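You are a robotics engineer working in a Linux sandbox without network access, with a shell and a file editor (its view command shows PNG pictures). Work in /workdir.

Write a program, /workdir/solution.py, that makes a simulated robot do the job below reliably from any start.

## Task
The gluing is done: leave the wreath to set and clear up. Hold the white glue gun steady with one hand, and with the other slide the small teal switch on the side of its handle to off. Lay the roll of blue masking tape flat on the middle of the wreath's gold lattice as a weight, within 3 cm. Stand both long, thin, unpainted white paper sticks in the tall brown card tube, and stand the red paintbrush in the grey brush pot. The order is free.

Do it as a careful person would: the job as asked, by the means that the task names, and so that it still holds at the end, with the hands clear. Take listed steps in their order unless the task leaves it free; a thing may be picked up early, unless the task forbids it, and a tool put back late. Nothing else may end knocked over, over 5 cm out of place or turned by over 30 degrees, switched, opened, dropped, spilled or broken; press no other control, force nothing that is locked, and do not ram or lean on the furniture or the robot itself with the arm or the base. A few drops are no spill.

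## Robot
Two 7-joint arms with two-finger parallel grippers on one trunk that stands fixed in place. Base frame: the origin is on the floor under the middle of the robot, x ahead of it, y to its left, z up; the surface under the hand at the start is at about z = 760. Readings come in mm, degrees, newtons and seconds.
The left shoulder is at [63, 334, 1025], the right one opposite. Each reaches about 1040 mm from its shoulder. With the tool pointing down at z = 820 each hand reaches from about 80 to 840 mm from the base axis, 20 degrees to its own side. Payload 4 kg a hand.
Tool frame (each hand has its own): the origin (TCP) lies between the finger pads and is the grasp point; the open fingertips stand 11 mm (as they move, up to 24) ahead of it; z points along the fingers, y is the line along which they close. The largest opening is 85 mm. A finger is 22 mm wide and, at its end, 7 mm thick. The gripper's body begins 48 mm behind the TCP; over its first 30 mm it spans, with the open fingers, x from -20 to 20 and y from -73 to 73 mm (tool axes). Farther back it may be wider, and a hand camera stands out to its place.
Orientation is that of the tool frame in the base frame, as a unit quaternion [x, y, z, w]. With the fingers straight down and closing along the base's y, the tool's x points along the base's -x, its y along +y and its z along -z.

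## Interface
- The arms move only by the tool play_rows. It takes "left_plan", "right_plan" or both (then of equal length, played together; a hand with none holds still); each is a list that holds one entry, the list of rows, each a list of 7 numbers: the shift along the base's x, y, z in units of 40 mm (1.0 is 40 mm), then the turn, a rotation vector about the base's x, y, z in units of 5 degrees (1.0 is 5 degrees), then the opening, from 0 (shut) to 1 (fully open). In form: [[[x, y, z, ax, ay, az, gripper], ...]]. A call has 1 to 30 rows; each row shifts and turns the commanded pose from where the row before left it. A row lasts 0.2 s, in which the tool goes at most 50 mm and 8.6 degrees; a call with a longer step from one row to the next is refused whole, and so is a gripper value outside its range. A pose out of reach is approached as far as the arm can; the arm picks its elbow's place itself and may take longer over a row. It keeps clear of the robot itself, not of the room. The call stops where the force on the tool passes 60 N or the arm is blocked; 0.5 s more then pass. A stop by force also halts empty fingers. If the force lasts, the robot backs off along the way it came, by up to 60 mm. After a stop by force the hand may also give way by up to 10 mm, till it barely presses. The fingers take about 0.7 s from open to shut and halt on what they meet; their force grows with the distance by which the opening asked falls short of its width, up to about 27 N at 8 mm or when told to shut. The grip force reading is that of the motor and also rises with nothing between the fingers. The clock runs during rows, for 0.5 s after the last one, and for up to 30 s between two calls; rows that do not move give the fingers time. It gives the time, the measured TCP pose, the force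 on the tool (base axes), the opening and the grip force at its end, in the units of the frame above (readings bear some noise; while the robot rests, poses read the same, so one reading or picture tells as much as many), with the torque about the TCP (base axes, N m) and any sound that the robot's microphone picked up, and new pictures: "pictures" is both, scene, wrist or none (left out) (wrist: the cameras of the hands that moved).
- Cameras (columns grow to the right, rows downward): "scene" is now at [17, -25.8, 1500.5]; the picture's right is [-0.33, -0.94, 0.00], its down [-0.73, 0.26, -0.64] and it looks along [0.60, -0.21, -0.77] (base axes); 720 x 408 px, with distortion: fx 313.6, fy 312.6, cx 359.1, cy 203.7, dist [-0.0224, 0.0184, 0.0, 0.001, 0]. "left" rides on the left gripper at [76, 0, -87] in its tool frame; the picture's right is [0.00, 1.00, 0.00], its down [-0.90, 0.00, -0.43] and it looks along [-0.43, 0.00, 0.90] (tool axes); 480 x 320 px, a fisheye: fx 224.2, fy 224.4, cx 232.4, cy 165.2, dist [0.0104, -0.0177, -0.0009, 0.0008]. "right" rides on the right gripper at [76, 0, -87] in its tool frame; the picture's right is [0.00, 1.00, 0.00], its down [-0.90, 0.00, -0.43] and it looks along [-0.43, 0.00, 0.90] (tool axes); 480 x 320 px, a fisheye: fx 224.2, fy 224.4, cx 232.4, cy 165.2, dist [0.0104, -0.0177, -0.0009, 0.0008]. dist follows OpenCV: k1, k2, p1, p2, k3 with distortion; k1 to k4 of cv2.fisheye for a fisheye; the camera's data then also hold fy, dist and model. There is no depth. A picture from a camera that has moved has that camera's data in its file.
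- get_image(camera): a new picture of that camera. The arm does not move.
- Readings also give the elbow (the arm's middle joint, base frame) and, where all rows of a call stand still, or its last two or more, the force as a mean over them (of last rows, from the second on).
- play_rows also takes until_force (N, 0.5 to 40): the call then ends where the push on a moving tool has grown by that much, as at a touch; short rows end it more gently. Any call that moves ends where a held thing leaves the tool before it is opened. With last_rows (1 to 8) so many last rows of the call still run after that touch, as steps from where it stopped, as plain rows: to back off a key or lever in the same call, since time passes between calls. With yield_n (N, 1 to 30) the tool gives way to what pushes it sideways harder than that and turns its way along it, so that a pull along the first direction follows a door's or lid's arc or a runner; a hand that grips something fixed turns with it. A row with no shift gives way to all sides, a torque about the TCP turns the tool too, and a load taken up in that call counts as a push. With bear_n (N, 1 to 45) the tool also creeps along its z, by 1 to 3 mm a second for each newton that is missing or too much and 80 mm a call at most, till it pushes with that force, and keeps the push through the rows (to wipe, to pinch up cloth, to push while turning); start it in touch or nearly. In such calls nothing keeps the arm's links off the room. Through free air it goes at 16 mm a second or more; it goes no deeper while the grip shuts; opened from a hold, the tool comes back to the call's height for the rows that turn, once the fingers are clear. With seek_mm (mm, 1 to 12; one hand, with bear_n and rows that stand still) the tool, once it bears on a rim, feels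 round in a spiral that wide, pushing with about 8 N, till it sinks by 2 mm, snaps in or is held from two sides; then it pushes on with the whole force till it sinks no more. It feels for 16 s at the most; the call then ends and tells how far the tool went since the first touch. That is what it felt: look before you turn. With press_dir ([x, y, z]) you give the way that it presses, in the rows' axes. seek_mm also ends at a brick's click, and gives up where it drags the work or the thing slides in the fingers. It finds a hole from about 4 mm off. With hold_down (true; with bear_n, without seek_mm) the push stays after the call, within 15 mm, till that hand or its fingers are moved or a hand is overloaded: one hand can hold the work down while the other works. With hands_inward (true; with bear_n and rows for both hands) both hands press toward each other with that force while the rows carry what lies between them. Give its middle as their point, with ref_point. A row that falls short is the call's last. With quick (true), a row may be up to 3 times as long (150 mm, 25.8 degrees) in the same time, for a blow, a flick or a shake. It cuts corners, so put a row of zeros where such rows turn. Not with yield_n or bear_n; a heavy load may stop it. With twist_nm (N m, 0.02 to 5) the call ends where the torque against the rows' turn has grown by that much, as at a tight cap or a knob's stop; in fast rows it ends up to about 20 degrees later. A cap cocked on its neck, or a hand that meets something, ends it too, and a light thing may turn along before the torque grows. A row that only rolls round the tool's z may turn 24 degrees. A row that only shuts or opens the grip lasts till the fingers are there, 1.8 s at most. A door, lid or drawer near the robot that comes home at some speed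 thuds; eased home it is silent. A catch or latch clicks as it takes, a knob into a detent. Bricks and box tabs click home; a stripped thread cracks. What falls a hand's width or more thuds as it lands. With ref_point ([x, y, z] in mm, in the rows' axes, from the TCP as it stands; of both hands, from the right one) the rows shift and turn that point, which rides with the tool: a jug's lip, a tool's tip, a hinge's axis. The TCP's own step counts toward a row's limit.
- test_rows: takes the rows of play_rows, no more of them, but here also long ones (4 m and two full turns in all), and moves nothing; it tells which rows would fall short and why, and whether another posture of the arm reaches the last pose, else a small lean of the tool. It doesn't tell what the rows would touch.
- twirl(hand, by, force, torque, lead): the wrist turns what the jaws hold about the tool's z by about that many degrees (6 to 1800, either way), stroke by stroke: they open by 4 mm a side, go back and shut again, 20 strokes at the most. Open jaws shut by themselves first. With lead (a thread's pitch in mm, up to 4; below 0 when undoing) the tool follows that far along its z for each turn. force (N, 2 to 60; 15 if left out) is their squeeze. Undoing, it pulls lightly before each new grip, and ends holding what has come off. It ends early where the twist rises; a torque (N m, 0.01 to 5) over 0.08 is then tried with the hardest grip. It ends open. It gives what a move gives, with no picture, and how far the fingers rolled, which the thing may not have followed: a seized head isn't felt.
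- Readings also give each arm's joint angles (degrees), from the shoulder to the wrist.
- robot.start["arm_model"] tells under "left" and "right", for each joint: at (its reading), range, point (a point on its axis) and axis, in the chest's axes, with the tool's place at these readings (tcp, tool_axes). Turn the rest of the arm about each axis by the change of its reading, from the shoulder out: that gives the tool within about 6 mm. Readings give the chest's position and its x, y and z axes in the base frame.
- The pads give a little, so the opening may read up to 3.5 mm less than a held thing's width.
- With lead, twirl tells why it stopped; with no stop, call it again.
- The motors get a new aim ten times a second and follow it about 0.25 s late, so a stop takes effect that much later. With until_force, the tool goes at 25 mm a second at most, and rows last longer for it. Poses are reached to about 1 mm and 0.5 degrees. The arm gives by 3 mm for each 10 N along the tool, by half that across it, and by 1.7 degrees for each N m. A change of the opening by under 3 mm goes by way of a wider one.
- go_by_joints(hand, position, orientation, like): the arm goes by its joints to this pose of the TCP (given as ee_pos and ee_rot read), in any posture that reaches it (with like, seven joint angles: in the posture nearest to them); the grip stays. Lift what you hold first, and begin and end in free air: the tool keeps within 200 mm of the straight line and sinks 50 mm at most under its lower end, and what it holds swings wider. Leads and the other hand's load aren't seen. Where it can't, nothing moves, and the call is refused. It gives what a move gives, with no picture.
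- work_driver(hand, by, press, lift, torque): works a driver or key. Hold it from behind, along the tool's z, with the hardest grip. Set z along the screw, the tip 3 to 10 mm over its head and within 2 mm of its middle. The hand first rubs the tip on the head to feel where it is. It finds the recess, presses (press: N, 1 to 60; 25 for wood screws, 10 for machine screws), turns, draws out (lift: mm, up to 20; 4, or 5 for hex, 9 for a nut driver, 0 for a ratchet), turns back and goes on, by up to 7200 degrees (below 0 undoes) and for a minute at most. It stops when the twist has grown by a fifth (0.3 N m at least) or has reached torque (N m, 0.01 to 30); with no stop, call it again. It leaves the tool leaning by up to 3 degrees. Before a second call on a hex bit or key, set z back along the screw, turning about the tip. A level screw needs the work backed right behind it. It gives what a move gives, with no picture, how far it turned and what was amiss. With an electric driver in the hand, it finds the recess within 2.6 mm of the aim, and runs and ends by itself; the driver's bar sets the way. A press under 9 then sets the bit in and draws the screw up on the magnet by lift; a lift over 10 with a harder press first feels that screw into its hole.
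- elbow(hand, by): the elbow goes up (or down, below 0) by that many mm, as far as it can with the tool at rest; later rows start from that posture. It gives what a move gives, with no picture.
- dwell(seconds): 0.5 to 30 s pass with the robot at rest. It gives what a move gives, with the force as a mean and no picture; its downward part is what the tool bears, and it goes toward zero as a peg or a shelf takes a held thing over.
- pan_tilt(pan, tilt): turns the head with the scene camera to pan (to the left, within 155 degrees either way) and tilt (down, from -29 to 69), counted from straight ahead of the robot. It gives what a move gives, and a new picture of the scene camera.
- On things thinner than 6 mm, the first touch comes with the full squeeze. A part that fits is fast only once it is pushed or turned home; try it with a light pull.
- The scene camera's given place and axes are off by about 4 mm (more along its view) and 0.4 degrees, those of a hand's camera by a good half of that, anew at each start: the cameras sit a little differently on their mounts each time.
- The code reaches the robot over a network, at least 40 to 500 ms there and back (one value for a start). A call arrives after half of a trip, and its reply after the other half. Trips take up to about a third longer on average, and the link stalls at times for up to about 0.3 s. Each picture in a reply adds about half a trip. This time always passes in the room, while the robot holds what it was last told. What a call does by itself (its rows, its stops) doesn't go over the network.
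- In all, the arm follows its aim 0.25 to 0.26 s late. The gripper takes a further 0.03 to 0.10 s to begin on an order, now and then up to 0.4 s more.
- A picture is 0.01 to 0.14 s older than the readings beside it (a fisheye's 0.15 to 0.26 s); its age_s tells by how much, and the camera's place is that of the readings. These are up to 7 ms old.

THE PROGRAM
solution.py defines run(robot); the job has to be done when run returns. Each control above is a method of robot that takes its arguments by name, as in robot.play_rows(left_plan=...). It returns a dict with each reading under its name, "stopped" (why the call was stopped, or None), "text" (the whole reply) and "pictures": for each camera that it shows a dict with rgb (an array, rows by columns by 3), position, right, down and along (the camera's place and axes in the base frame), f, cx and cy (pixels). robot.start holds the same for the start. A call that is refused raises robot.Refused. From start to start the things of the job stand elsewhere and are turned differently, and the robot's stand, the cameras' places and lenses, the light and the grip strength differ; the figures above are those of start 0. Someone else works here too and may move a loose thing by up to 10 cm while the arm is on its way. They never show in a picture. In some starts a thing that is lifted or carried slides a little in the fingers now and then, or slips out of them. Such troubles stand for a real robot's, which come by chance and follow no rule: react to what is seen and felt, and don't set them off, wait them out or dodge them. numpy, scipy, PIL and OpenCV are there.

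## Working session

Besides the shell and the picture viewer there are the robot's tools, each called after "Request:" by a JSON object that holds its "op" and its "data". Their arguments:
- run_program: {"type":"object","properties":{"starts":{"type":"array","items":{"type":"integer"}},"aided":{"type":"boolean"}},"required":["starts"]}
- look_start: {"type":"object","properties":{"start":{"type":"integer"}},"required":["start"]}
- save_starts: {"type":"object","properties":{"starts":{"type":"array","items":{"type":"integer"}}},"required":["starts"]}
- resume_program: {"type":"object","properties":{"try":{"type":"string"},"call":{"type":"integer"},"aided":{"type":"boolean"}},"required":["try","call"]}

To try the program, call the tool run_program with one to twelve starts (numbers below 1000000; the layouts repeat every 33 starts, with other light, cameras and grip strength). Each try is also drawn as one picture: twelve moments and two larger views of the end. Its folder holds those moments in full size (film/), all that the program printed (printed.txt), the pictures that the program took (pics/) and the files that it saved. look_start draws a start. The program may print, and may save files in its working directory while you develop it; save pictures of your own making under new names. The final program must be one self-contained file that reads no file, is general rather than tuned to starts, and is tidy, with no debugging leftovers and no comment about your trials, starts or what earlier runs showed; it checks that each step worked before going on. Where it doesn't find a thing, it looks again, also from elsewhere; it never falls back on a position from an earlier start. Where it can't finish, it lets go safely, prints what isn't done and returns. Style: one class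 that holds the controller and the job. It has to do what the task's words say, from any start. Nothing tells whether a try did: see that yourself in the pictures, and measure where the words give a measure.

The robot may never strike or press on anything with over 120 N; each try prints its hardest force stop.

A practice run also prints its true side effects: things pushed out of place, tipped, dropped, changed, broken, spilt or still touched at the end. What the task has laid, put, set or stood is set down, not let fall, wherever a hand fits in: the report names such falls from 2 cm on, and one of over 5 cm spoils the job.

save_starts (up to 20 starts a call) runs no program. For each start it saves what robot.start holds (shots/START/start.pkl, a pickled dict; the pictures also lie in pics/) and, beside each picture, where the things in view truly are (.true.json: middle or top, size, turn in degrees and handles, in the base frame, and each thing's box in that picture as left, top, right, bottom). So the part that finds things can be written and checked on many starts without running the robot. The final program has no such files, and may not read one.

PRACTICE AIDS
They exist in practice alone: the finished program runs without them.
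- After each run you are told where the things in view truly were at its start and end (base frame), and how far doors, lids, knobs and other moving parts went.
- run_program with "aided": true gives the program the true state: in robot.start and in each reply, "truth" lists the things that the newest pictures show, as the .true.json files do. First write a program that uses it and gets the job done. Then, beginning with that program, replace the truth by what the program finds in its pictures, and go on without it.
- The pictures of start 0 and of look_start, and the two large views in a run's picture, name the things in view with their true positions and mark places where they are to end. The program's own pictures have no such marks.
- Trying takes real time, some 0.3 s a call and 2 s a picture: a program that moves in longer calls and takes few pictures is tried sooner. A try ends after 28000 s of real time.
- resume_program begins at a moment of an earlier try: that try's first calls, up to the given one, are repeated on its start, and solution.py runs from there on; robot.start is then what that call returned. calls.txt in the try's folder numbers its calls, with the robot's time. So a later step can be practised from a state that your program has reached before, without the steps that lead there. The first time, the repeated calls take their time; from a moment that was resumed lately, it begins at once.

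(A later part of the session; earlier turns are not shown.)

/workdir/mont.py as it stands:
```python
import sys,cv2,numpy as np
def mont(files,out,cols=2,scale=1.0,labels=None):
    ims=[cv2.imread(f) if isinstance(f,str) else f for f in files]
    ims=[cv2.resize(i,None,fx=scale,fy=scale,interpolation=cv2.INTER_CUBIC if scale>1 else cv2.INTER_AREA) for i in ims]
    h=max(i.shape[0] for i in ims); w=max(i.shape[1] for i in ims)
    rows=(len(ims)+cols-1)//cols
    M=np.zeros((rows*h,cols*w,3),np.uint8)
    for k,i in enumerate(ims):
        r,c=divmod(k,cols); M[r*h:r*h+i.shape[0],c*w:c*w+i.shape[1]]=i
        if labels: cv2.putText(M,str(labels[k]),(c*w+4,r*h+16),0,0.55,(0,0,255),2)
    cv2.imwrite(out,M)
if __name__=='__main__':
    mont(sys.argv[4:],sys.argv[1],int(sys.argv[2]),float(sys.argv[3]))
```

Request:
{"op": "run_program", "data": {"starts": [0], "aided": true}}

```text
start 0: the program ran to its end; ended at 49 s after 31 calls; force stops 0; side effects: none; picture: runs/003_start0/film.png
truly, at the start (base frame, mm): glue gun middle [628.0, 236.0, 779.0], turned -89.0 degrees; masking tape middle [759.0, -330.0, 772.0], turned 86.0 degrees; lattice top [834.0, -38.0, 788.0], turned -90.0 degrees; unpainted paper stick middle [418.0, -127.0, 763.0], turned 78.0 degrees; tall card tube middle [508.0, -456.0, 870.0], turned -165.0 degrees; unpainted paper stick middle [480.0, -100.0, 763.0], turned -90.0 degrees; art brush middle [573.0, -265.0, 765.0], turned -54.0 degrees; brush pot middle [347.0, 162.0, 809.0], turned 179.0 degrees
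truly, at the end (base frame, mm): glue gun middle [628.0, 236.0, 779.0], turned -89.0 degrees; masking tape middle [759.0, -330.0, 772.0], turned 86.0 degrees; lattice top [834.0, -38.0, 788.0], turned -90.0 degrees; unpainted paper stick middle [418.0, -127.0, 763.0], turned 78.0 degrees; tall card tube middle [508.0, -456.0, 870.0], turned -165.0 degrees; unpainted paper stick middle [480.0, -100.0, 763.0], turned -90.0 degrees; art brush middle [573.0, -265.0, 765.0], turned -54.0 degrees; brush pot middle [347.0, 162.0, 809.0], turned 179.0 degrees; fern leaf middle [628.0, -470.0, 763.0], turned -82.0 degrees; first fern leaf middle middle [638.0, -536.0, 763.0], turned to 0.0 degrees (shut -60.0, open 60.0); first fern leaf tip middle [645.0, -586.0, 762.0], turned to -0.0 degrees (shut -60.0, open 60.0); fern leaf middle [700.0, -483.0, 763.0], turned -94.0 degrees; second fern leaf middle middle [696.0, -546.0, 763.0], turned to -0.0 degrees (shut -60.0, open 60.0); second fern leaf tip middle [693.0, -594.0, 762.0], turned to -0.0 degrees (shut -60.0, open 60.0); glue gun trigger middle [635.0, 253.0, 778.0], turned to -0.0 degrees (shut 0.0, open 20.0); fitted glue stick middle [674.0, 282.0, 777.0], slid to 22.0 (shut 0.0, open 88.0)
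truly, parts that move: glue gun trigger turns from 0 (shut) to 20 (open) degrees: -0 at the start, -0 to -0 on the way, -0 at the end; fitted glue stick slides from 0 (shut) to 88 (open) mm: 22 at the start, 22 to 22 on the way, 22 at the end; wire stand turns from 0 (shut) to 115 (open) degrees: 0 at the start, 0 to 0 on the way, 0 at the end; glue gun switch slides from 0 (shut) to 7 (open) mm: 7 at the start, 7 to 7 on the way, 7 at the end; wire hanging loop turns from 0 (shut) to 120 (open) degrees: -0 at the start, -0 to -0 on the way, -0 at the end; first fern leaf middle turns from -60 (shut) to 60 (open) degrees: 0 at the start, 0 to 0 on the way, 0 at the end; second fern leaf middle turns from -60 (shut) to 60 (open) degrees: -0 at the start, -0 to -0 on the way, -0 at the end; fourth tuft of red petals turns from -35 (shut) to 65 (open) degrees: 0 at the start, 0 to 0 on the way, 0 at the end
s", "axis": [-0.03, 0.05, 1.0], "pivot": [655.0, 194.0, 782.0], "now": 0.0, "shut_open": [0.0, 115.0]}, {"name": "art brush", "centre": [698.0, 473.0, 765.0], "size": [225.0, 9.0, 10.0], "yaw": -1.0, "tilt": 0, "foot_top_z": [760.0, 770.0]}, {"name": "glue gun cord", "centre": [823.0, 271.0, 768.0], "corners": [[1160.0, 340.0, 819.0], [1160.0, 340.0, 819.0], [521.0, 303.0, 766.0], [529.0, 252.0, 765.0]], "top_z": 820.0}, {"name": "round wooden plaque", "centre": [660.0, 565.0, 764.0], "size": [100.0, 100.0, 9.0], "yaw": -70.0, "tilt": 0, "foot_top_z": [760.0, 769.0]}, {"name": "paint dish", "centre": [845.0, 500.0, 775.0], "size": [85.0, 83.0, 30.0], "yaw": -90.0, "tilt": 0, "foot_top_z": [760.0, 790.0]}]
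left to [632 300 840] at [632.1 300.9 841.3] F [-0.5, 0.5, 0.1] w 85.2 0.0 J [3.0, 46.4, 0.4, 75.0, -0.3, 58.6, 87.4] t 19.9
left to [632 300 840] at [631.6 299.5 839.1] F [0.3, -0.8, -0.5] w 85.2 0.1 J [-8.7, 48.9, -22.2, 74.6, 18.9, 60.2, 164.3] t 23.0
left to [632 300 840] at [632.4 300.3 840.9] F [-0.1, 0.3, -0.8] w 85.2 0.0 J [-26.3, 85.4, -104.0, 73.8, 89.4, 104.4, 175.2] t 25.4
left to [ 632  300 1000] at [ 630.2  297.3 1000.3] F [0.1, 0.1, -0.2] w 85.2 0.1 J [-23.3, 62.0, -89.7, 58.3, 65.5, 104.2, 142.0] t 27.4
left to [337.7 162.  951.7] at [337.7 163.8 950. ] F [0.2, 0.6, -0.3] w 85.2 0.1 J [-25.2, 49.4, -99.5, 114.4, 49.1, 81.0, 90.8] t 29.7
left to [ 450  400 1100] at [ 452.1  399.8 1099.4] F [-0.4, -1.1, 0.0] w 85.2 0.1 J [-53.4, 52.4, -111.3, 81.5, 52.0, 111.9, 136.7] t 31.8
right to [ 400 -200 1150] at [ 400.9 -202.3 1149.7] F [0.0, -0.4, 0.1] w 85.2 0.1 J [-33.9, 23.9, -84.3, 78.5, 24.0, 98.2, 133.7] t 34.5
right to [ 377.3 -110.   989.6] at [ 375.5 -110.6  989.1] F [-0.4, -0.1, -0.4] w 85.2 0.1 J [-13.6, 30.7, -72.4, 99.9, 30.4, 72.7, 113.7] t 36.3
right to [ 555.3 -265.   871.8] at [ 556.1 -263.8  873. ] F [0.1, -0.7, 0.3] w 85.2 0.1 J [-24.6, 51.2, -60.3, 88.1, 46.1, 68.9, 136.0] t 39.0
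right to [ 741.3 -330.   871.8] at [ 743.4 -332.2  871.4] F [0.3, -0.2, -1.2] w 85.2 0.1 J [-11.5, 69.5, -54.4, 32.8, 49.5, 90.3, 165.4] t 41.5
right to [790.9 -38.  954.2] at [ 760.1 -216.1  901.6] F [0.1, 0.3, 0.6] w 85.2 0.1 J [9.1, 75.8, -50.0, 1.1, 49.8, 103.9, 170.1] t 43.1
right to [ 600 -200 1100] at [ 599.9 -198.7 1100.7] F [0.5, 0.9, 0.0] w 85.2 0.0 J [-6.5, 46.0, -63.9, 44.7, 42.1, 106.0, 145.5] t 46.1
right to [ 498.7 -456.  1073.7] at [ 495.6 -458.7 1073.4] F [0.4, 0.5, -0.2] w 85.2 0.0 J [-55.5, 38.3, -77.0, 75.4, 37.2, 94.0, 164.6] t 48.9
```

```bash
cd /workdir; ls runs/003_start0 runs/003_start0/*/; cat runs/003_start0/calls.txt | cut -c1-200; cut -c1-2500 runs/003_start0/printed.txt | head -80
```

```text
runs/003_start0:
calls.txt
film
film.png
pics
printed.txt
shot_brush.pkl
shot_gun190.pkl
shot_gun300.pkl
shot_gunclose-90.pkl
shot_gunclose.pkl
shot_gunclose90.pkl
shot_lattice.pkl
shot_pot.pkl
shot_scene.pkl
shot_sticks.pkl
shot_tape.pkl
shot_tube.pkl
solution.py

runs/003_start0/film/:
00_0s.png
01_9s.png
02_11s.png
03_11s.png
04_17s.png
05_23s.png
06_23s.png
07_30s.png
08_36s.png
09_42s.png
10_49s.png
11_49s.png

runs/003_start0/pics/:
000_left.json
000_left.png
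000_right.json
000_right.png
000_scene.json
000_scene.png
004_scene.json
004_scene.png
005_scene.json
005_scene.png
007_left.json
007_left.png
009_left.json
009_left.png
012_left.json
012_left.png
014_left.json
014_left.png
018_left.json
018_left.png
022_left.json
022_left.png
027_right.json
027_right.png
029_right.json
029_right.png
032_right.json
032_right.png
034_right.json
034_right.png
038_right.json
038_right.png
1 2.9 s play_rows
2 9.2 s play_rows
3 10.5 s pan_tilt
4 10.7 s get_image
5 13.4 s play_rows
6 13.5 s get_image
7 14.9 s play_rows
8 15.0 s get_image
9 16.8 s play_rows
10 16.9 s get_image
11 19.9 s play_rows
12 20.0 s get_image
13 23.0 s play_rows
14 25.4 s play_rows
15 25.5 s get_image
16 27.4 s play_rows
17 29.7 s play_rows
18 29.8 s get_image
19 31.8 s play_rows
20 34.5 s play_rows
21 36.3 s play_rows
22 36.3 s get_image
23 39.0 s play_rows
24 39.0 s get_image
25 41.5 s play_rows
26 41.6 s get_image
27 43.1 s play_rows
28 43.2 s get_image
29 46.1 s play_rows
30 48.9 s play_rows
31 49.0 s get_image
['Refused', 'start']
[{"name": "glue gun", "centre": [628.0, 236.0, 779.0], "size": [173.0, 32.0, 174.0], "yaw": -89.0, "tilt": 88, "foot_top_z": [756.0, 801.0], "handles": [[612.0, 293.0, 775.0]]}, {"name": "masking tape", "centre": [759.0, -330.0, 772.0], "size": [112.0, 112.0, 25.0], "yaw": 86.0, "tilt": 0, "foot_top_z": [760.0, 785.0]}, {"name": "lattice", "top": [834.0, -38.0, 788.0], "size": [300.0, 300.0], "yaw": -90.0}, {"name": "unpainted paper stick", "centre": [418.0, -127.0, 763.0], "size": [408.0, 7.0, 6.0], "yaw": 78.0, "tilt": 0, "foot_top_z": [760.0, 766.0]}, {"name": "tall card tube", "centre": [508.0, -456.0, 870.0], "size": [80.0, 80.0, 220.0], "yaw": -165.0, "tilt": 0, "foot_top_z": [760.0, 980.0]}, {"name": "unpainted paper stick", "centre":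 [480.0, -100.0, 763.0], "size": [408.0, 7.0, 6.0], "yaw": -90.0, "tilt": 0, "foot_top_z": [760.0, 766.0]}, {"name": "art brush", "centre": [573.0, -265.0, 765.0], "size": [225.0, 9.0, 10.0], "yaw": -54.0, "tilt": 0, "foot_top_z": [760.0, 770.0]}, {"name": "brush pot", "centre": [347.0, 162.0, 809.0], "size": [80.0, 80.0, 98.0], "yaw": 179.0, "tilt": 0, "foot_top_z": [760.0, 858.0]}]
left to [ 450  400 1100] at [ 451.4  400.6 1099.7] F [-0.4, -0.6, 0.8] w 85.2 0.0 J [-49.0, 18.6, -54.1, 82.2, 14.8, 86.7, 175.6] t 2.9
time: 2.9
left_ee_pos: [451.4, 400.6, 1099.7]
left_ee_rot: [0.0, 1.0, -0.002, 0.0]
left_force: [-0.4, -0.6, 0.8]
left_wrist_torque: [0.07, 0.0, 0.0]
left_gripper_width: 85.2
left_grasp_force: 0.0
left_joint angles: [-49.0, 18.6, -54.1, 82.2, 14.8, 86.7, 175.6]
left_elbow: [138.7, 434.9, 1421.4]
right_ee_pos: [337.0, -167.1, 1171.1]
right_ee_rot: [0.0, 1.0, 0.0, 0.0]
right_force: [0.1, -0.2, 0.2]
right_wrist_torque: [-0.04, -0.02, 0.01]
right_gripper_width: 85.2
right_grasp_force: 0.0
right_joint angles: [19.4, 1.5, -11.1, 82.1, 0.3, 96.4, 149.4]
right_elbow: [71.5, -331.3, 1444.6]
left joints allow a turn about the tool's z of: [40.0, -360.0]
chest position: [-0.1, 0.0, 1024.8]
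chest axes: [[1.0, 0.0, 0.0], [0.0, 1.0, 0.0001], [0.0, -0.0001, 1.0]]
head pan, tilt: [-19.5, 50.4]
right to [ 400 -500 1200] at [ 399.4 -498.8 1200.5] F [0.9, -0.5, 0.1] w 85.2 0.0 J [-71.9, 33.8, -97.3, 65.5, 37.2, 114.2, 170.4] t 9.2
time: 10.5
left_ee_pos: [451.0, 400.2, 1099.3]
left_ee_rot: [0.0, 1.0, 0.0, 0.0]
left_force: [0.6, -1.3, 0.5]
left_wrist_torque: [-0.02, 0.01, -0.02]
left_gripper_width: 85.2
left_grasp_force: 0.1
left_joint angles: [-48.8, 18.4, -53.9, 82.4, 14.8, 86.6, 175.4]
left_elbow: [139.6, 430.8, 1426.0]
right_ee_pos: [399.4, -498.8, 1200.4]
right_ee_rot: [0.0, 1.0, 0.0, 0.0]
right_force: [-1.0, -0.4, -0.1]
right_wrist_torque: [0.01, -0.02, -0.01]
right_gripper_width: 85.2
right_grasp_force: 0.0
right_joint angles: [-71.9, 33.8, -97.3, 65.4, 37.2, 114.2, 170.4]
right_elbow: [118.4, -549.7, 1378.8]
chest position: [-0.1, 0.1, 1024.8]
chest axes: [[1.0, 0.0, 0.0], [0.0, 1.0, 0.0], [0.0, 0.0, 1.0]]
head pan, tilt: [-0.1, 51.9]
left to [659.2 260.  978.8] at [ 616.9  288.6 1003.7] F [-0.9, -0.2, 0.0] w 85.2 0.1 J [2.4, 57.1, -4.7, 25.7, 2.1, 117.3, 174.8] t 13.4
left to [659.2 260.  868.8] at [642.  269.1 912.2] F [-0.1, 0.5, -0.3] w 85.2 0.1 J [4.2, 69.3, -5.0, 16.7, 2.1, 117.1, 173.8] t 14.9
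[{"name": "glue gun", "centre": [628.0, 236.0, 779.0], "size": [173.0, 32.0, 174.0], "yaw": -89.0, "tilt": 88, "foot_top_z": [756.0, 801.0], "handles": [[612.0, 293.0, 775.0]]}, {"name": "masking tape", "centre": [759.0, -330.0, 772.0], "size": [112.0, 112.0, 25.0], "yaw": 86.0, "tilt": 0, "foot_top_z": [760.0, 785.0]}, {"name": "lattice", "top": [834.0, -38.0, 788.0], "size": [300.0, 300.0], "yaw": -90.0}, {"name": "unpainted paper stick", "centre": [418.0, -127.0, 763.0], "size": [408.0, 7.0, 6.0], "yaw": 78.0, "tilt": 0, "foot_top_z": [760.0, 766.0]}, {"name": "tall card tube", "centre": [508.0, -456.0, 870.0], "size": [80.0, 80.0, 220.0], "yaw": -165.0, "tilt": 0, "foot_top_z": [760.0, 980.0]}, {"name": "unpainted paper stick", "centre": [480.0, -100.0, 763.0], "size": [408.0, 7.0, 6.0], "yaw": -90.0, "tilt": 0, "foot_top_z": [760.0, 766.0]}, {"name": "art brush", "centre": [573.0, -265.0, 765.0], "size": [225.0, 9.0, 10.0], "yaw": -54.0, "tilt": 0, "foot_top_z": [760.0, 770.0]}, {"name": "brush pot", "centre": [347.0, 162.0, 809.0], "size": [80.0, 80.0, 98.0], "yaw": 179.0, "tilt": 0, "foot_top_z": [760.0, 858.0]}, {"name": "glue gun trigger", "centre": [635.0, 253.0, 778.0], "handles": [[620.0, 251.0, 778.0]], "moves": "turns", "axis": [0.03, -0.05, -1.0], "pivot": [663.0, 244.0, 779.0], "now": -0.0, "shut_open": [0.0, 20.0]}, {"name": "fitted glue stick", "centre": [674.0, 282.0, 777.0], "moves": "slides", "axis": [0.02, -1.0, 0.05], "now": 22.0, "shut_open": [0.0, 88.0]}, {"name": "wire stand", "centre": [654.0, 217.0, 780.0], "handles": [[653.0, 232.0, 779.0]], "moves": "turns", "axis": [-0.03, 0.05, 1.0], "pivot": [655.0, 194.0, 782.0], "now": 0.0, "shut_open": [0.0, 115.0]}, {"name": "glue gun cord", "centre": [823.0, 271.0, 768.0], "corners": [[1160.0, 340.0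, 819.0], [1160.0, 340.0, 819.0], [521.0, 303.0, 766.0], [529.0, 252.0, 765.0]], "top_z": 820.0}, {"name": "art brush", "centre": [698.0, 473.0, 765.0], "size": [225.0, 9.0, 10.0], "yaw": -1.0, "tilt": 0, "foot_top_z": [760.0, 770.0]}, {"name": "trimmed gold stick", "centre": [861.0, 88.0, 782.0], "size": [137.0, 6.0, 6.0], "yaw": -20.0, "tilt": 0, "foot_top_z": [778.0, 785.0]}, {"name": "long gold stick", "centre": [730.0, -30.0, 786.0], "size": [407.0, 6.0, 6.0], "yaw": -102.0, "tilt": 1, "foot_top_z": [780.0, 792.0]}, {"name": "trimmed gold stick", "centre": [853.0, 50.0, 781.0], "size": [222.0, 6.0, 6.0], "yaw": -20.0, "tilt": 0, "foot_top_z": [777.0, 785.0]}]
left to [632 300 840] at [632.5 299.5 838.8] F [0.6, 0.7, 0.8] w 85.2 0.1 J [-8.2, 48.9, -21.9, 74.4, 19.2, 60.2, 163.4] t 16.8
[{"name": "glue gun", "centre": [628.0, 236.0, 779.0], "size": [173.0, 32.0, 174.0], "yaw": -89.0, "tilt": 88, "foot_top_z": [756.0, 801.0], "handles": [[612.0, 293.0, 775.0]]}, {"name": "glue gun switch", "centre": [642.0, 284.0, 792.0], "handles": [[642.0, 284.0, 794.0]], "moves": "slides", "axis": [0.02, -1.0, 0.05], "now": 7.0, "shut_open": [0.0, 7.0]}, {"name": "masking tape", "centre": [759.0, -330.0, 772.0], "size": [112.0, 112.0, 25.0], "yaw": 86.0, "tilt": 0, "foot_top_z": [760.0, 785.0]}, {"name": "lattice", "top": [834.0, -38.0, 788.0], "size": [300.0, 300.0], "yaw": -90.0}, {"name": "unpainted paper stick", "centre": [418.0, -127.0, 763.0], "size": [408.0, 7.0, 6.0], "yaw": 78.0, "tilt": 0, "foot_top_z": [760.0, 766.0]}, {"name": "tall card tube", "centre": [508.0, -456.0, 870.0], "size": [80.0, 80.0, 220.0], "yaw": -165.0, "tilt": 0, "foot_top_z": [760.0, 980.0]}, {"name": "unpainted paper stick", "centre": [480.0, -100.0, 763.0], "size": [408.0, 7.0, 6.0], "yaw": -90.0, "tilt":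 0, "foot_top_z": [760.0, 766.0]}, {"name": "art brush", "centre": [573.0, -265.0, 765.0], "size": [225.0, 9.0, 10.0], "yaw": -54.0, "tilt": 0, "foot_top_z": [760.0, 770.0]}, {"name": "brush pot", "centre": [347.0, 162.0, 809.0], "size": [80.0, 80.0, 98.0], "yaw": 179.0, "tilt": 0, "foot_top_z": [760.0, 858.0]}, {"name": "fitted glue stick", "centre": [674.0, 282.0, 777.0], "moves": "slides", "axis": [0.02, -1.0, 0.05], "now": 22.0, "shut_open": [0.0, 88.0]}, {"name": "glue gun trigger", "centre": [635.0, 253.0, 778.0], "handles": [[620.0, 251.0, 778.0]], "moves": "turns", "axis": [0.03, -0.05, -1.0], "pivot": [663.0, 244.0, 779.0], "now": -0.0, "shut_open": [0.0, 20.0]}, {"name": "wire stand", "centre": [654.0, 217.0, 780.0], "handles": [[653.0, 232.0, 779.0]], "moves": "turns", "axis": [-0.03, 0.05, 1.0], "pivot": [655.0, 194.0, 782.0], "now": 0.0, "shut_open": [0.0, 115.0]}, {"name": "art brush", "centre": [698.0, 473.0, 765.0], "size": [225.0, 9.0, 10.0], "yaw": -1.0, "tilt": 0, "foot_top_z": [760.0, 770.0]}, {"name": "glue gun cord", "centre": [823.0, 271.0, 768.0], "corners": [[1160.0, 340.0, 819.0], [1160.0, 340.0, 819.0], [521.0, 303.0, 766.0], [529.0, 252.0, 765.0]], "top_z": 820.0}, {"name": "round wooden plaque", "centre": [660.0, 565.0, 764.0], "size": [100.0, 100.0, 9.0], "yaw": -70.0, "tilt": 0, "foot_top_z": [760.0, 769.0]}, {"name": "paint dish", "centre": [845.0, 500.0, 775.0], "size": [85.0, 83.0, 30.0], "yaw": -90.0, "tilt": 0, "foot_top_z": [760.0, 7
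left to [632 300 840] at [632.1 300.9 841.3] F [-0.5, 0.5, 0.1] w 85.2 0.0 J [3.0, 46.4, 0.4, 75.0, -0.3, 58.6, 87.4] t 19.9
left to [632 300 840] at [631.6 299.5 839.1] F [0.3, -0.8, -0.5] w 85.2 0.1 J [-8.7, 48.9, -22.2, 74.6, 18.9, 60.2, 164.3] t 23.0
left to [632 300 840] at [632.4 300.3 840.9] F [-0.1, 0.3, -0.8] w 85.2 0.0 J [-26.3, 85.4, -104.0, 73.8, 89.4, 104.4, 175.2] t 25.4
left to [ 632  300 1000] at [ 630.2  297.3 1000.3] F [0.1, 0.1, -0.2] w 85.2 0.1 J [-23.3, 62.0, -89.7, 58.3, 65.5, 104.2, 142.0] t 27.4
left to [337.7 162.  951.7] at [337.7 163.8 950. ] F [0.2, 0.6, -0.3] w 85.2 0.1 J [-25.2, 49.4, -99.5, 114.4, 49.1, 81.0, 90.8] t 29.7
left to [ 450  400 1100] at [ 452.1  399.8 1099.4] F [-0.4, -1.1, 0.0] w 85.2 0.1 J [-53.4, 52.4, -111.3, 81.5, 52.0, 111.9, 136.7] t 31.8
right to [ 400 -200 1150] at [ 400.9 -202.3 1149.7] F [0.0, -0.4, 0.1] w 85.2 0.1 J [-33.9, 23.9, -84.3, 78.5, 24.0, 98.2, 133.7] t 34.5
right to [ 377.3 -110.   989.6] at [ 375.5 -110.6  989.1] F [-0.4, -0.1, -0.4] w 85.2 0.1 J [-13.6, 30.7, -72.4, 99.9, 30.4, 72.7, 113.7] t 36.3
right to [ 555.3 -265.   871.8] at [ 556.1 -263.8  873. ] F [0.1, -0.7, 0.3] w 85.2 0.1 J [-24.6, 51.2, -60.3, 88.1, 46.1, 68.9, 136.0] t 39.0
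right to [ 741.3 -330.   871.8] at [ 743.4 -332.2  871.4] F [0.3, -0.2, -1.2] w 85.2 0.1 J [-11.5, 69.5, -54.4, 32.8, 49.5, 90.3, 165.4] t 41.5
right to [790.9 -38.  954.2] at [ 760.1 -216.1  901.6] F [0.1, 0.3, 0.6] w 85.2 0.1 J [9.1, 75.8, -50.0, 1.1, 49.8, 103.9, 170.1] t 43.1
right to [ 600 -200 1100] at [ 599.9 -198.7 1100.7] F [0.5, 0.9, 0.0] w 85.2 0.0 J [-6.5, 46.0, -63.9, 44.7, 42.1, 106.0, 145.5] t 46.1
right to [ 498.7 -456.  1073.7] at [ 495.6 -458.7 1073.4] F [0.4, 0.5, -0.2] w 85.2 0.0 J [-55.5, 38.3, -77.0, 75.4, 37.2, 94.0, 164.6] t 48.9
```

View /workdir/runs/003_start0/film.png

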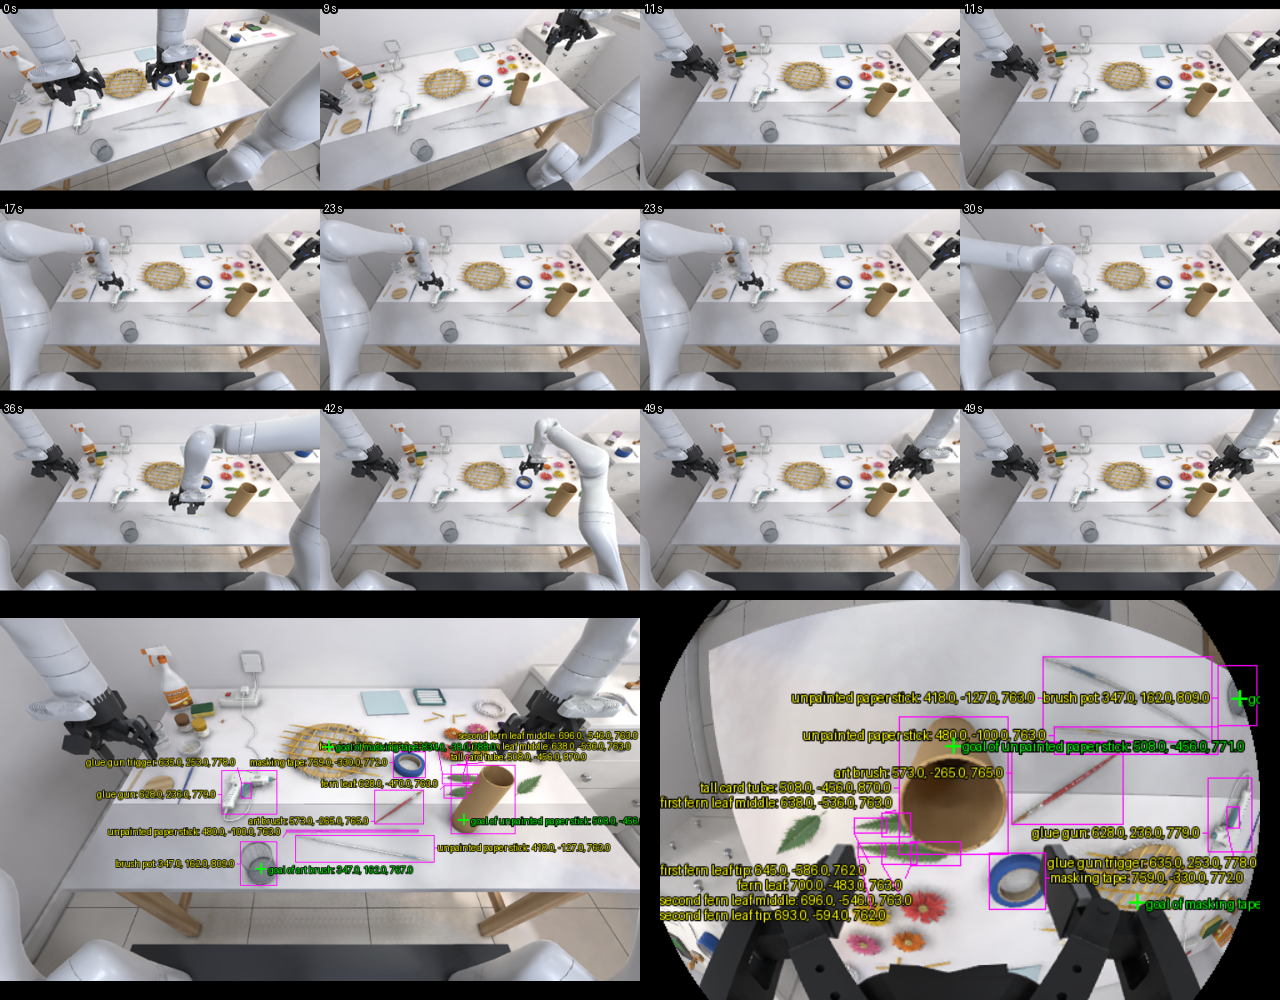

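```bash
cd /workdir; P=runs/003_start0/pics; python3 mont.py v/a.png 2 1.5 $P/009_left.png $P/012_left.png $P/014_left.png $P/018_left.png; python3 mont.py v/b.png 2 1.5 $P/022_left.png $P/027_right.png $P/029_right.png $P/032_right.png  $P/034_right.png $P/038_right.png;  python3 mont.py v/c.png 1 2 $P/005_scene.png
```

```text
(no output)
```

View /workdir/v/a.png

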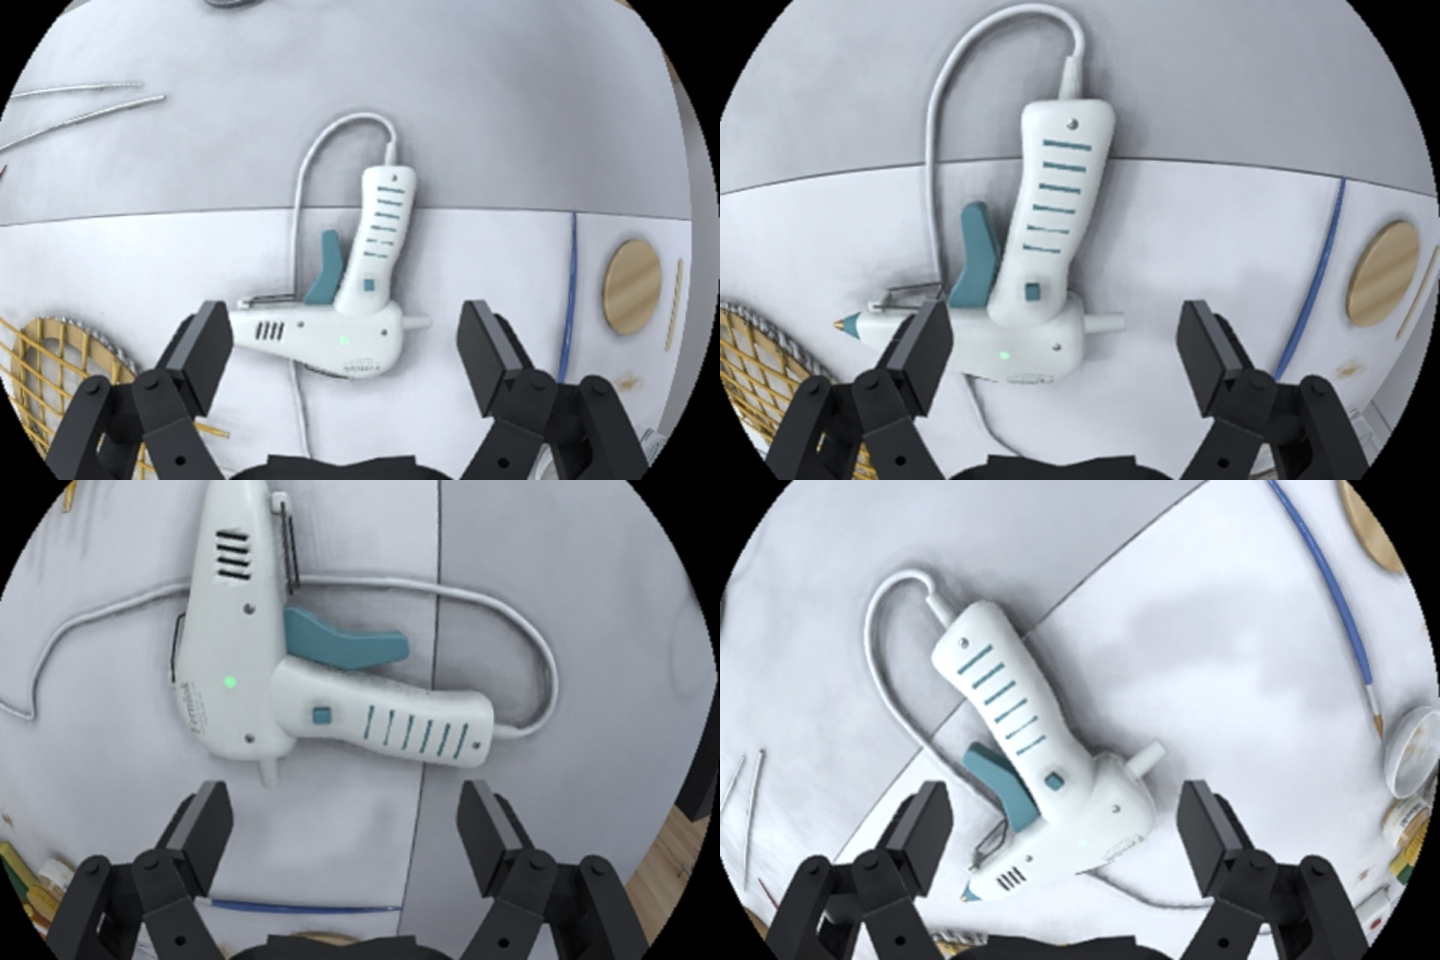

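View /workdir/v/b.png

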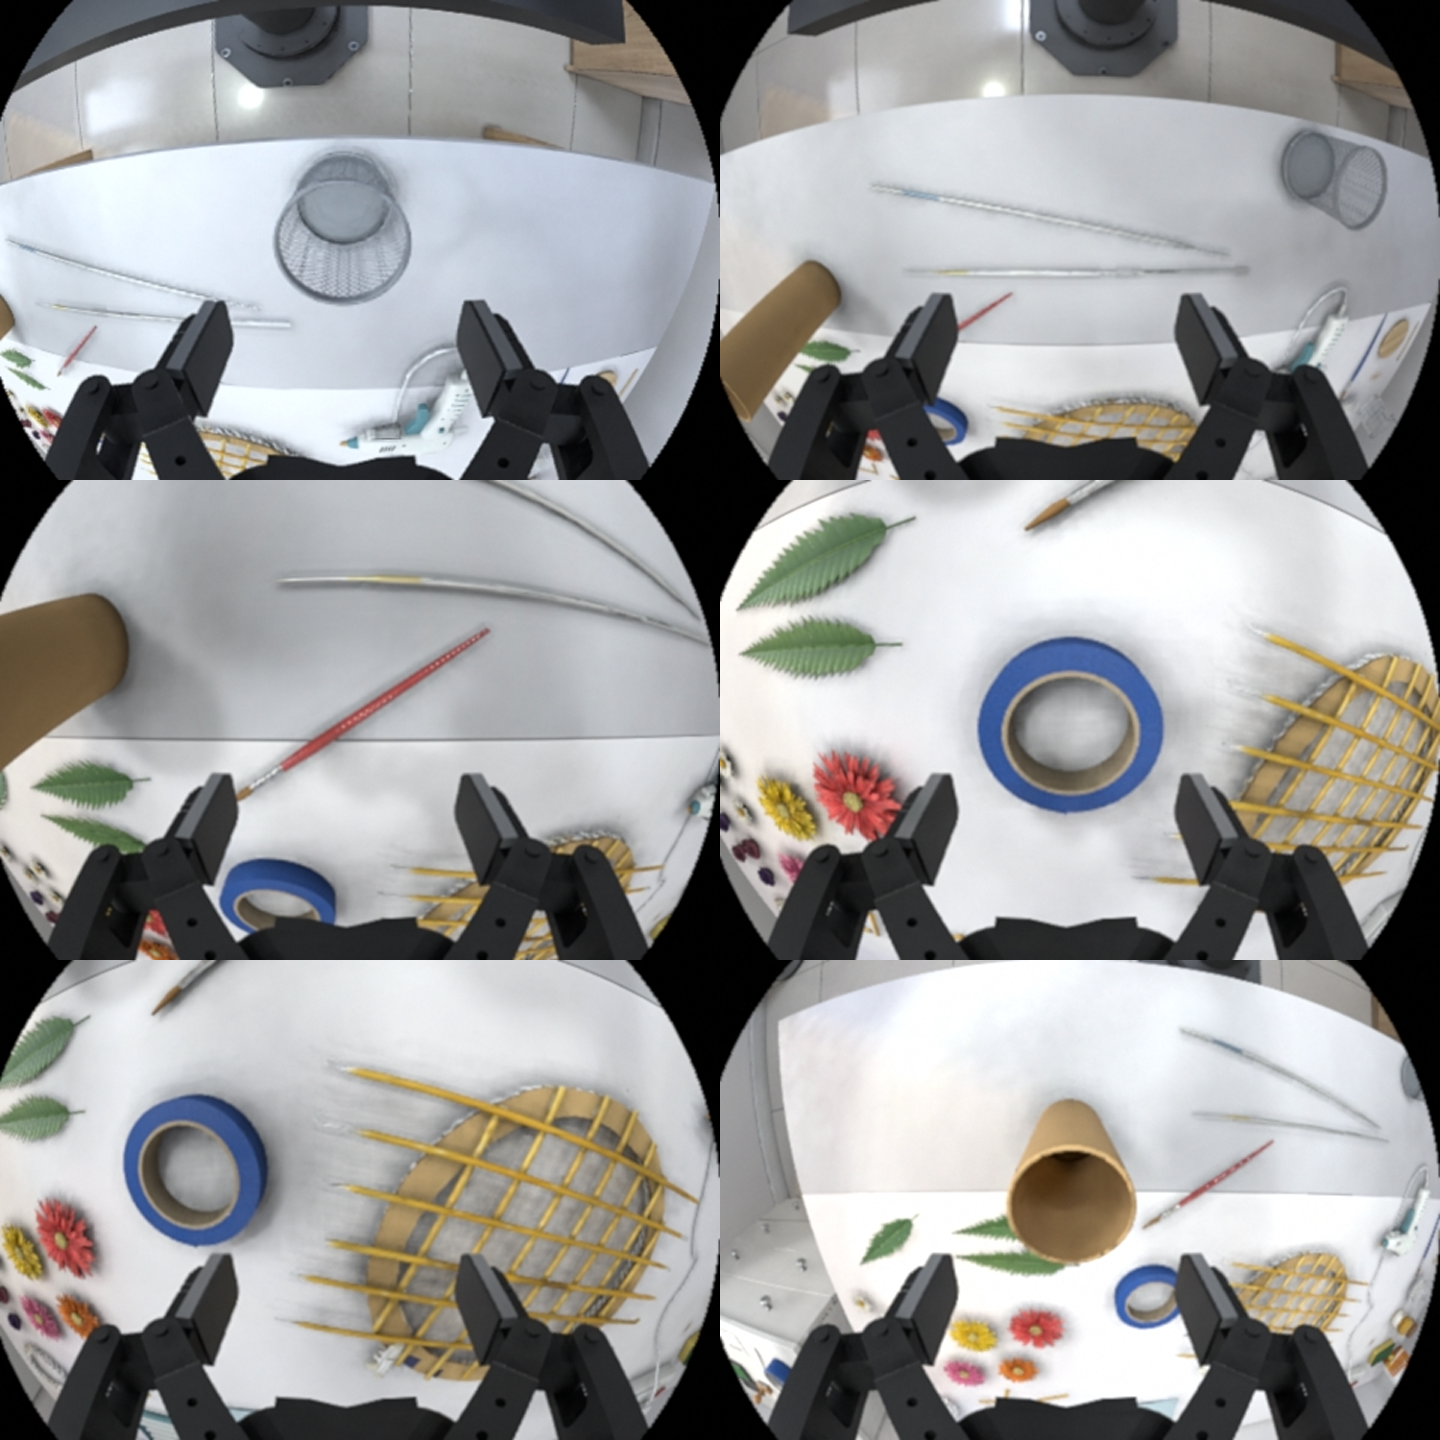

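View /workdir/v/c.png

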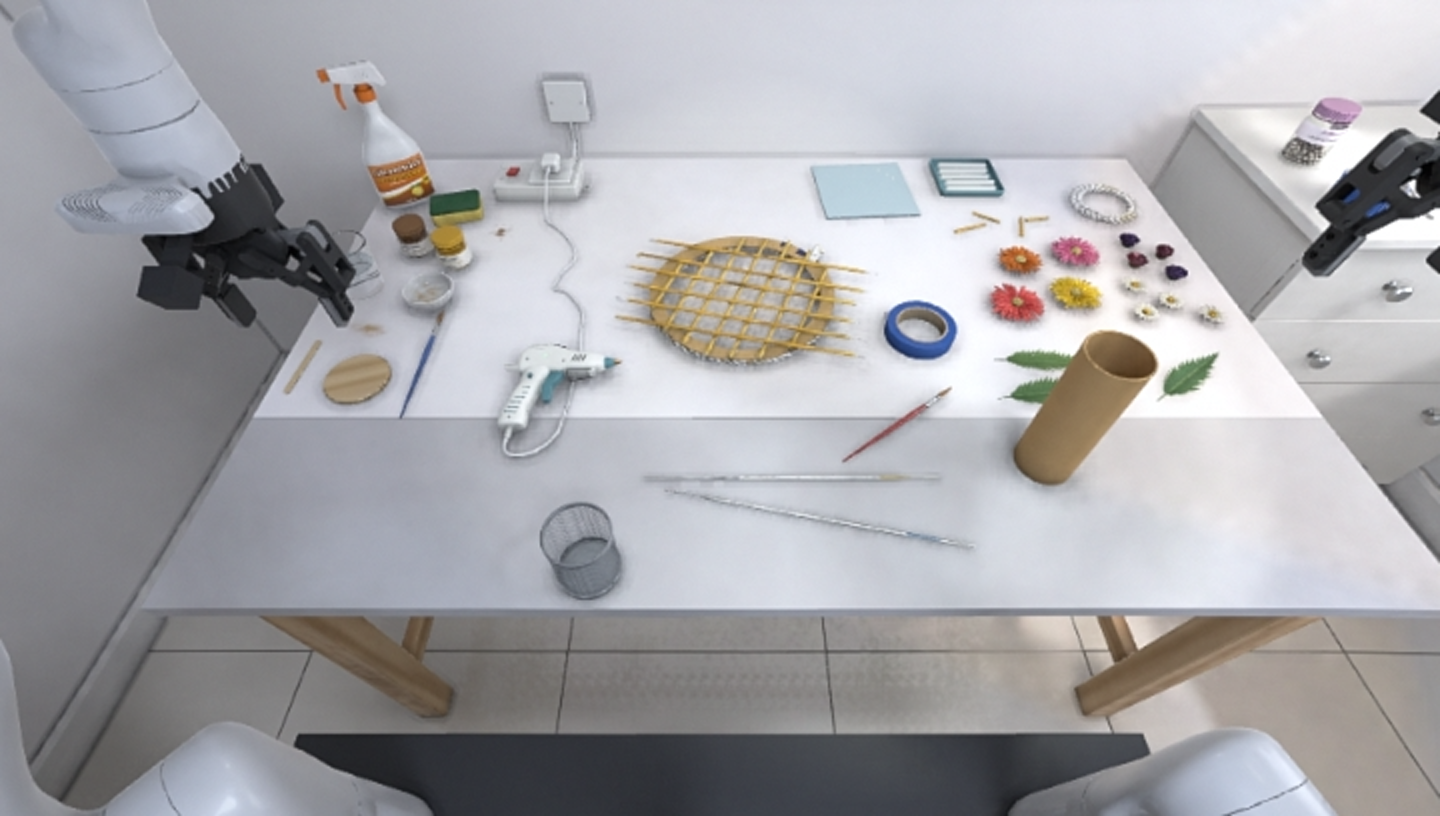

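```bash
cd /workdir; cat > kin0.py <<'E'
import numpy as np, pickle, re
from scipy.spatial.transform import Rotation as Rot
def fk(m, q, chest):
    q=np.atleast_2d(q); n=len(q)
    R=np.tile(np.eye(3),(n,1,1)); t=np.tile(chest,(n,1)); P=[];A=[]
    for i in range(7):
        a=np.array(m['axis'][i]); a/=np.linalg.norm(a); p=np.array(m['point'][i])
        P.append(R@p+t); A.append(R@a)
        Ri=Rot.from_rotvec(np.radians(q[:,i]-m['at'][i])[:,None]*a).as_matrix()
        t=t+np.einsum('nij,nj->ni',R,p-Ri@p); R=R@Ri
    return np.stack(P,1),np.stack(A,1),R@np.array(m['tcp'])+t,R@np.array(m['tool_axes']).T
if __name__=='__main__':
    s=pickle.load(open('shots/0/start.pkl','rb'))
    for l in open('runs/003_start0/printed.txt'):
        m=re.match(r'(left|right) to .* at \[(.*?)\].*J (\[.*?\])',l)
        if m:
            p=np.array(m[2].split(),float); q=eval(m[3])
            P,A,t,R=fk(s['arm_model'][m[1]],q,np.array(s['chest position']))
            print(m[1],np.round(t[0]-p,1),np.round(R[0,:,2],3), np.round(P[0,3]))
    for h in ['left','right']:
        P,A,t,R=fk(s['arm_model'][h],np.zeros(7),np.array(s['chest position']))
        print(np.round(P[0],1),np.round(A[0],3),t,np.round(R,3))
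    for k in range(0,33,4):
        s=pickle.load(open(f'shots/{k}/start.pkl','rb'))
        print(k,s['left_joint angles'],s['right_joint angles'],s['pictures']['scene']['position'],[ (round(p['f']),round(p['cx']),round(p['cy'])) for p in s['pictures'].values()], s['left_gripper_width'])
E
python3 kin0.py
cat > cam0.py <<'E'
import numpy as np, cv2, pickle, json
def project(p, X):
    X=np.asarray(X,float); d=X-p['position']
    x,y,z=d@p['right'],d@p['down'],d@p['along']
    k=p['dist']
    if p['model']=='fisheye':
        r=np.hypot(x,y)+1e-9; th=np.arctan2(r,z); t2=th*th
        s=th*(1+t2*(k[0]+t2*(k[1]+t2*(k[2]+t2*k[3]))))/r
        u,v=x*s,y*s
    else:
        x,y=x/z,y/z; r2=x*x+y*y; s=1+r2*(k[0]+r2*(k[1]+r2*k[4]))
        u=x*s+2*k[2]*x*y+k[3]*(r2+2*x*x); v=y*s+k[2]*(r2+2*y*y)+2*k[3]*x*y
    return np.stack([p['f']*u+p['cx'],p['fy']*v+p['cy']],-1)
def ray(p,uv):
    K=np.array([[p['f'],0,p['cx']],[0,p['fy'],p['cy']],[0,0,1]]); uv=np.array(uv,float).reshape(-1,1,2)
    n=(cv2.fisheye.undistortPoints if p['model']=='fisheye' else cv2.undistortPoints)(uv,K,np.array(p['dist'],float)).reshape(-1,2)
    return n[:,:1]*p['right']+n[:,1:]*p['down']+p['along']
def onz(p,uv,z):
    d=ray(p,uv); return p['position']+d*((z-p['position'][2])/d[:,2:])
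def ortho(p,x0,x1,y0,y1,z,res):
    X,Y=np.meshgrid(np.arange(x1,x0,-res),np.arange(y1,y0,-res),indexing='ij')
    uv=project(p,np.stack([X,Y,np.full_like(X,z)],-1)).astype(np.float32)
    return cv2.remap(p['rgb'],uv[...,0],uv[...,1],cv2.INTER_CUBIC)
def load(png):
    p=json.load(open(png[:-4]+'.json'))
    for k in ('position','right','down','along','dist'): p[k]=np.array(p[k],float)
    p['rgb']=cv2.imread(png)[...,::-1].copy(); return p
E
python3 - <<'E'
from cam0 import *
from mont import mont
p=load('runs/003_start0/pics/005_scene.png')
print('table corners',onz(p,np.array([[145,608],[1126,160],[390,162],[1440,612],[258,416],[1318,416]])/2,760).round())
print('floor/wall',onz(p,np.array([[0,770],[130,620],[285,350]])/2,0).round(), onz(p,np.array([[0,740],[130,600]])/2,80).round())
print('plate',onz(p,np.array([[298,735],[1142,735]])/2,740).round(),onz(p,np.array([[298,735],[1142,735]])/2,700).round())
ims=[]
for f in ['012_left','014_left','018_left','009_left']:
    p=load(f'runs/003_start0/pics/{f}.png')
    o=ortho(p,510,730,130,350,792,1/3.)[...,::-1].copy()
    for x in range(520,730,20): cv2.line(o,(0,(730-x)*3),(8,(730-x)*3),(0,0,255)); cv2.putText(o,str(x),(8,(730-x)*3+4),0,.35,(0,0,255))
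    for y in range(140,350,20): cv2.line(o,((350-y)*3,0),((350-y)*3,8),(0,0,255)); cv2.putText(o,str(y),((350-y)*3-10,20),0,.35,(0,0,255))
    ims.append(o)
mont(ims,'v/a.png',2)
E
```

```text
left [-0.1  0.2 -0.1] [ 0.001 -0.004 -1.   ] [ 139.  433. 1425.]
right [-0.3  0.5  0. ] [-0.001 -0.    -1.   ] [ 119. -551. 1378.]
left [-0.2  0.5 -0.3] [-0.344 -0.002 -0.939] [ 413.  321. 1254.]
left [ 0.2 -0.3  0.1] [-0.394 -0.002 -0.919] [ 453.  307. 1174.]
left [ 0.5 -0.   0.6] [ 0.002  0.004 -1.   ] [ 371.  381. 1303.]
left [0.2 0.2 0.3] [-0.     0.001 -1.   ] [ 365.  320. 1315.]
left [-0.4  0.9 -0.1] [-0.002 -0.004 -1.   ] [ 371.  384. 1303.]
left [-0.3  0.6  0.4] [ 0.003 -0.004 -1.   ] [ 430.  528. 1065.]
left [0.2 0.6 0.2] [-0.002  0.001 -1.   ] [ 394.  487. 1228.]
left [-0.1  0.3  0.1] [-0.003 -0.002 -1.   ] [ 340.  476. 1303.]
left [ 0.1  0.  -0. ] [-0.007 -0.011 -1.   ] [ 245.  603. 1286.]
right [-0.1  0.1  0.3] [-0.     0.001 -1.   ] [ 190. -431. 1412.]
right [ 0.1 -0.6 -0.1] [-0.005 -0.001 -1.   ] [ 261. -389. 1390.]
right [-0.3  0.5 -0.2] [-0.01   0.003 -1.   ] [ 351. -473. 1293.]
right [0.3 0.1 0.7] [-0.007  0.    -1.   ] [ 443. -416. 1177.]
right [-0.4 -0.3 -0.3] [-0.007 -0.001 -1.   ] [ 463. -273. 1133.]
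right [-0.1  0.5  0.4] [-0.004 -0.002 -1.   ] [ 356. -373. 1321.]
right [-0.5 -0.  -0.4] [-0.007 -0.001 -1.   ] [ 196. -547. 1359.]
[[  59.9  330.1  896.4]
 [  59.9  335.5 1024.8]
 [  59.9  341.8 1235.2]
 [  59.9  335.5 1445.5]
 [  59.9  329.1 1654. ]
 [  59.9  328.9 1759.9]
 [  59.9  328.8 1927.4]] [[ 0.  0. -1.]
 [-0.  1.  0.]
 [ 0.  0.  1.]
 [-0.  1.  0.]
 [ 0. -0.  1.]
 [-0.  1.  0.]
 [ 0. -0.  1.]] [[  59.93988059  328.7487033  2069.43353542]] [[[-1.  0.  0.]
  [-0. -1. -0.]
  [ 0. -0.  1.]]]
[[  59.9 -329.9  896.4]
 [  59.9 -335.3 1024.8]
 [  59.9 -341.6 1235.2]
 [  59.9 -335.2 1445.5]
 [  59.9 -328.8 1654. ]
 [  59.9 -328.7 1759.9]
 [  59.9 -328.5 1927.4]] [[ 0.  0.  1.]
 [-0.  1.  0.]
 [-0. -0. -1.]
 [-0.  1. -0.]
 [-0. -0. -1.]
 [-0.  1. -0.]
 [-0. -0. -1.]] [[  59.93518088 -328.49982934 2069.39083307]] [[[-1.  0.  0.]
  [-0. -1.  0.]
  [ 0.  0.  1.]]]
0 [35.1, 9.0, -2.0, 73.7, 0.3, 97.3, 143.0] [19.5, 1.6, -11.2, 82.1, 0.3, 96.4, 149.4] [  17.   -25.8 1500.5] [(314, 359, 204), (224, 232, 165), (224, 232, 165)] 85.2
4 [4.7, 5.0, -12.0, 78.4, 1.1, 96.6, 163.5] [32.8, 7.5, -3.2, 75.5, 0.4, 97.0, 144.1] [   5.9  -18.  1485.5] [(253, 359, 204), (224, 232, 165), (224, 232, 165)] 85.0
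8 [19.1, 1.6, -11.5, 82.1, 0.3, 96.4, 149.4] [37.1, 9.8, -0.3, 72.7, 0.0, 97.5, 142.6] [  23.3    1.7 1503.4] [(291, 359, 204), (224, 232, 165), (224, 232, 165)] 85.2
12 [29.7, 6.2, -5.3, 77.0, 0.6, 96.8, 145.1] [28.8, 4.6, -4.6, 78.8, 0.4, 96.6, 146.6] [  21.8   -8.8 1501.6] [(248, 359, 204), (224, 232, 165), (224, 232, 165)] 85.1
16 [-13.5, 10.5, -40.4, 74.5, 6.8, 97.4, 154.5] [28.8, 4.5, -4.6, 78.9, 0.4, 96.6, 146.6] [  23.8   -8.5 1504.8] [(308, 359, 204), (224, 232, 165), (224, 232, 165)] 85.0
20 [33.3, 2.0, 2.9, 77.7, -0.1, 100.3, 149.5] [29.5, 0.7, 0.2, 78.0, 0.0, 101.3, 150.7] [  22.5  -13.7 1503.9] [(313, 359, 204), (224, 232, 165), (224, 232, 165)] 85.0
24 [-7.3, 10.1, -33.0, 74.2, 5.6, 97.3, 155.3] [36.7, 8.6, 0.3, 74.1, 0.0, 97.3, 143.6] [  15.3    7.2 1493. ] [(314, 359, 204), (224, 232, 165), (224, 232, 165)] 85.3
28 [105.5, -17.5, 71.4, 79.5, 17.2, 105.6, 149.8] [35.0, 9.2, -2.4, 73.4, 0.4, 97.4, 142.7] [  16.     9.1 1494.1] [(264, 359, 204), (224, 232, 165), (224, 232, 165)] 85.2
32 [27.9, 2.9, -2.1, 67.8, 0.1, 109.2, 150.1] [32.3, 6.5, -2.7, 76.6, 0.3, 96.9, 145.0] [   6.9  -19.1 1486.8] [(301, 359, 204), (224, 232, 165), (224, 232, 165)] 85.2
table corners [[ 292.  688.  760.]
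 [1285. -893.  760.]
 [1282.  714.  760.]
 [ 288. -854.  760.]
 [ 583.  685.  760.]
 [ 580. -891.  760.]]
floor/wall [[ 239. 1490.    0.]
 [ 544. 1416.    0.]
 [1437. 1426.    0.]] [[ 279. 1449.   80.]
 [ 563. 1368.   80.]]
plate [[ 158.  460.  740.]
 [ 157. -463.  740.]] [[ 165.  484.  700.]
 [ 164. -488.  700.]]
```

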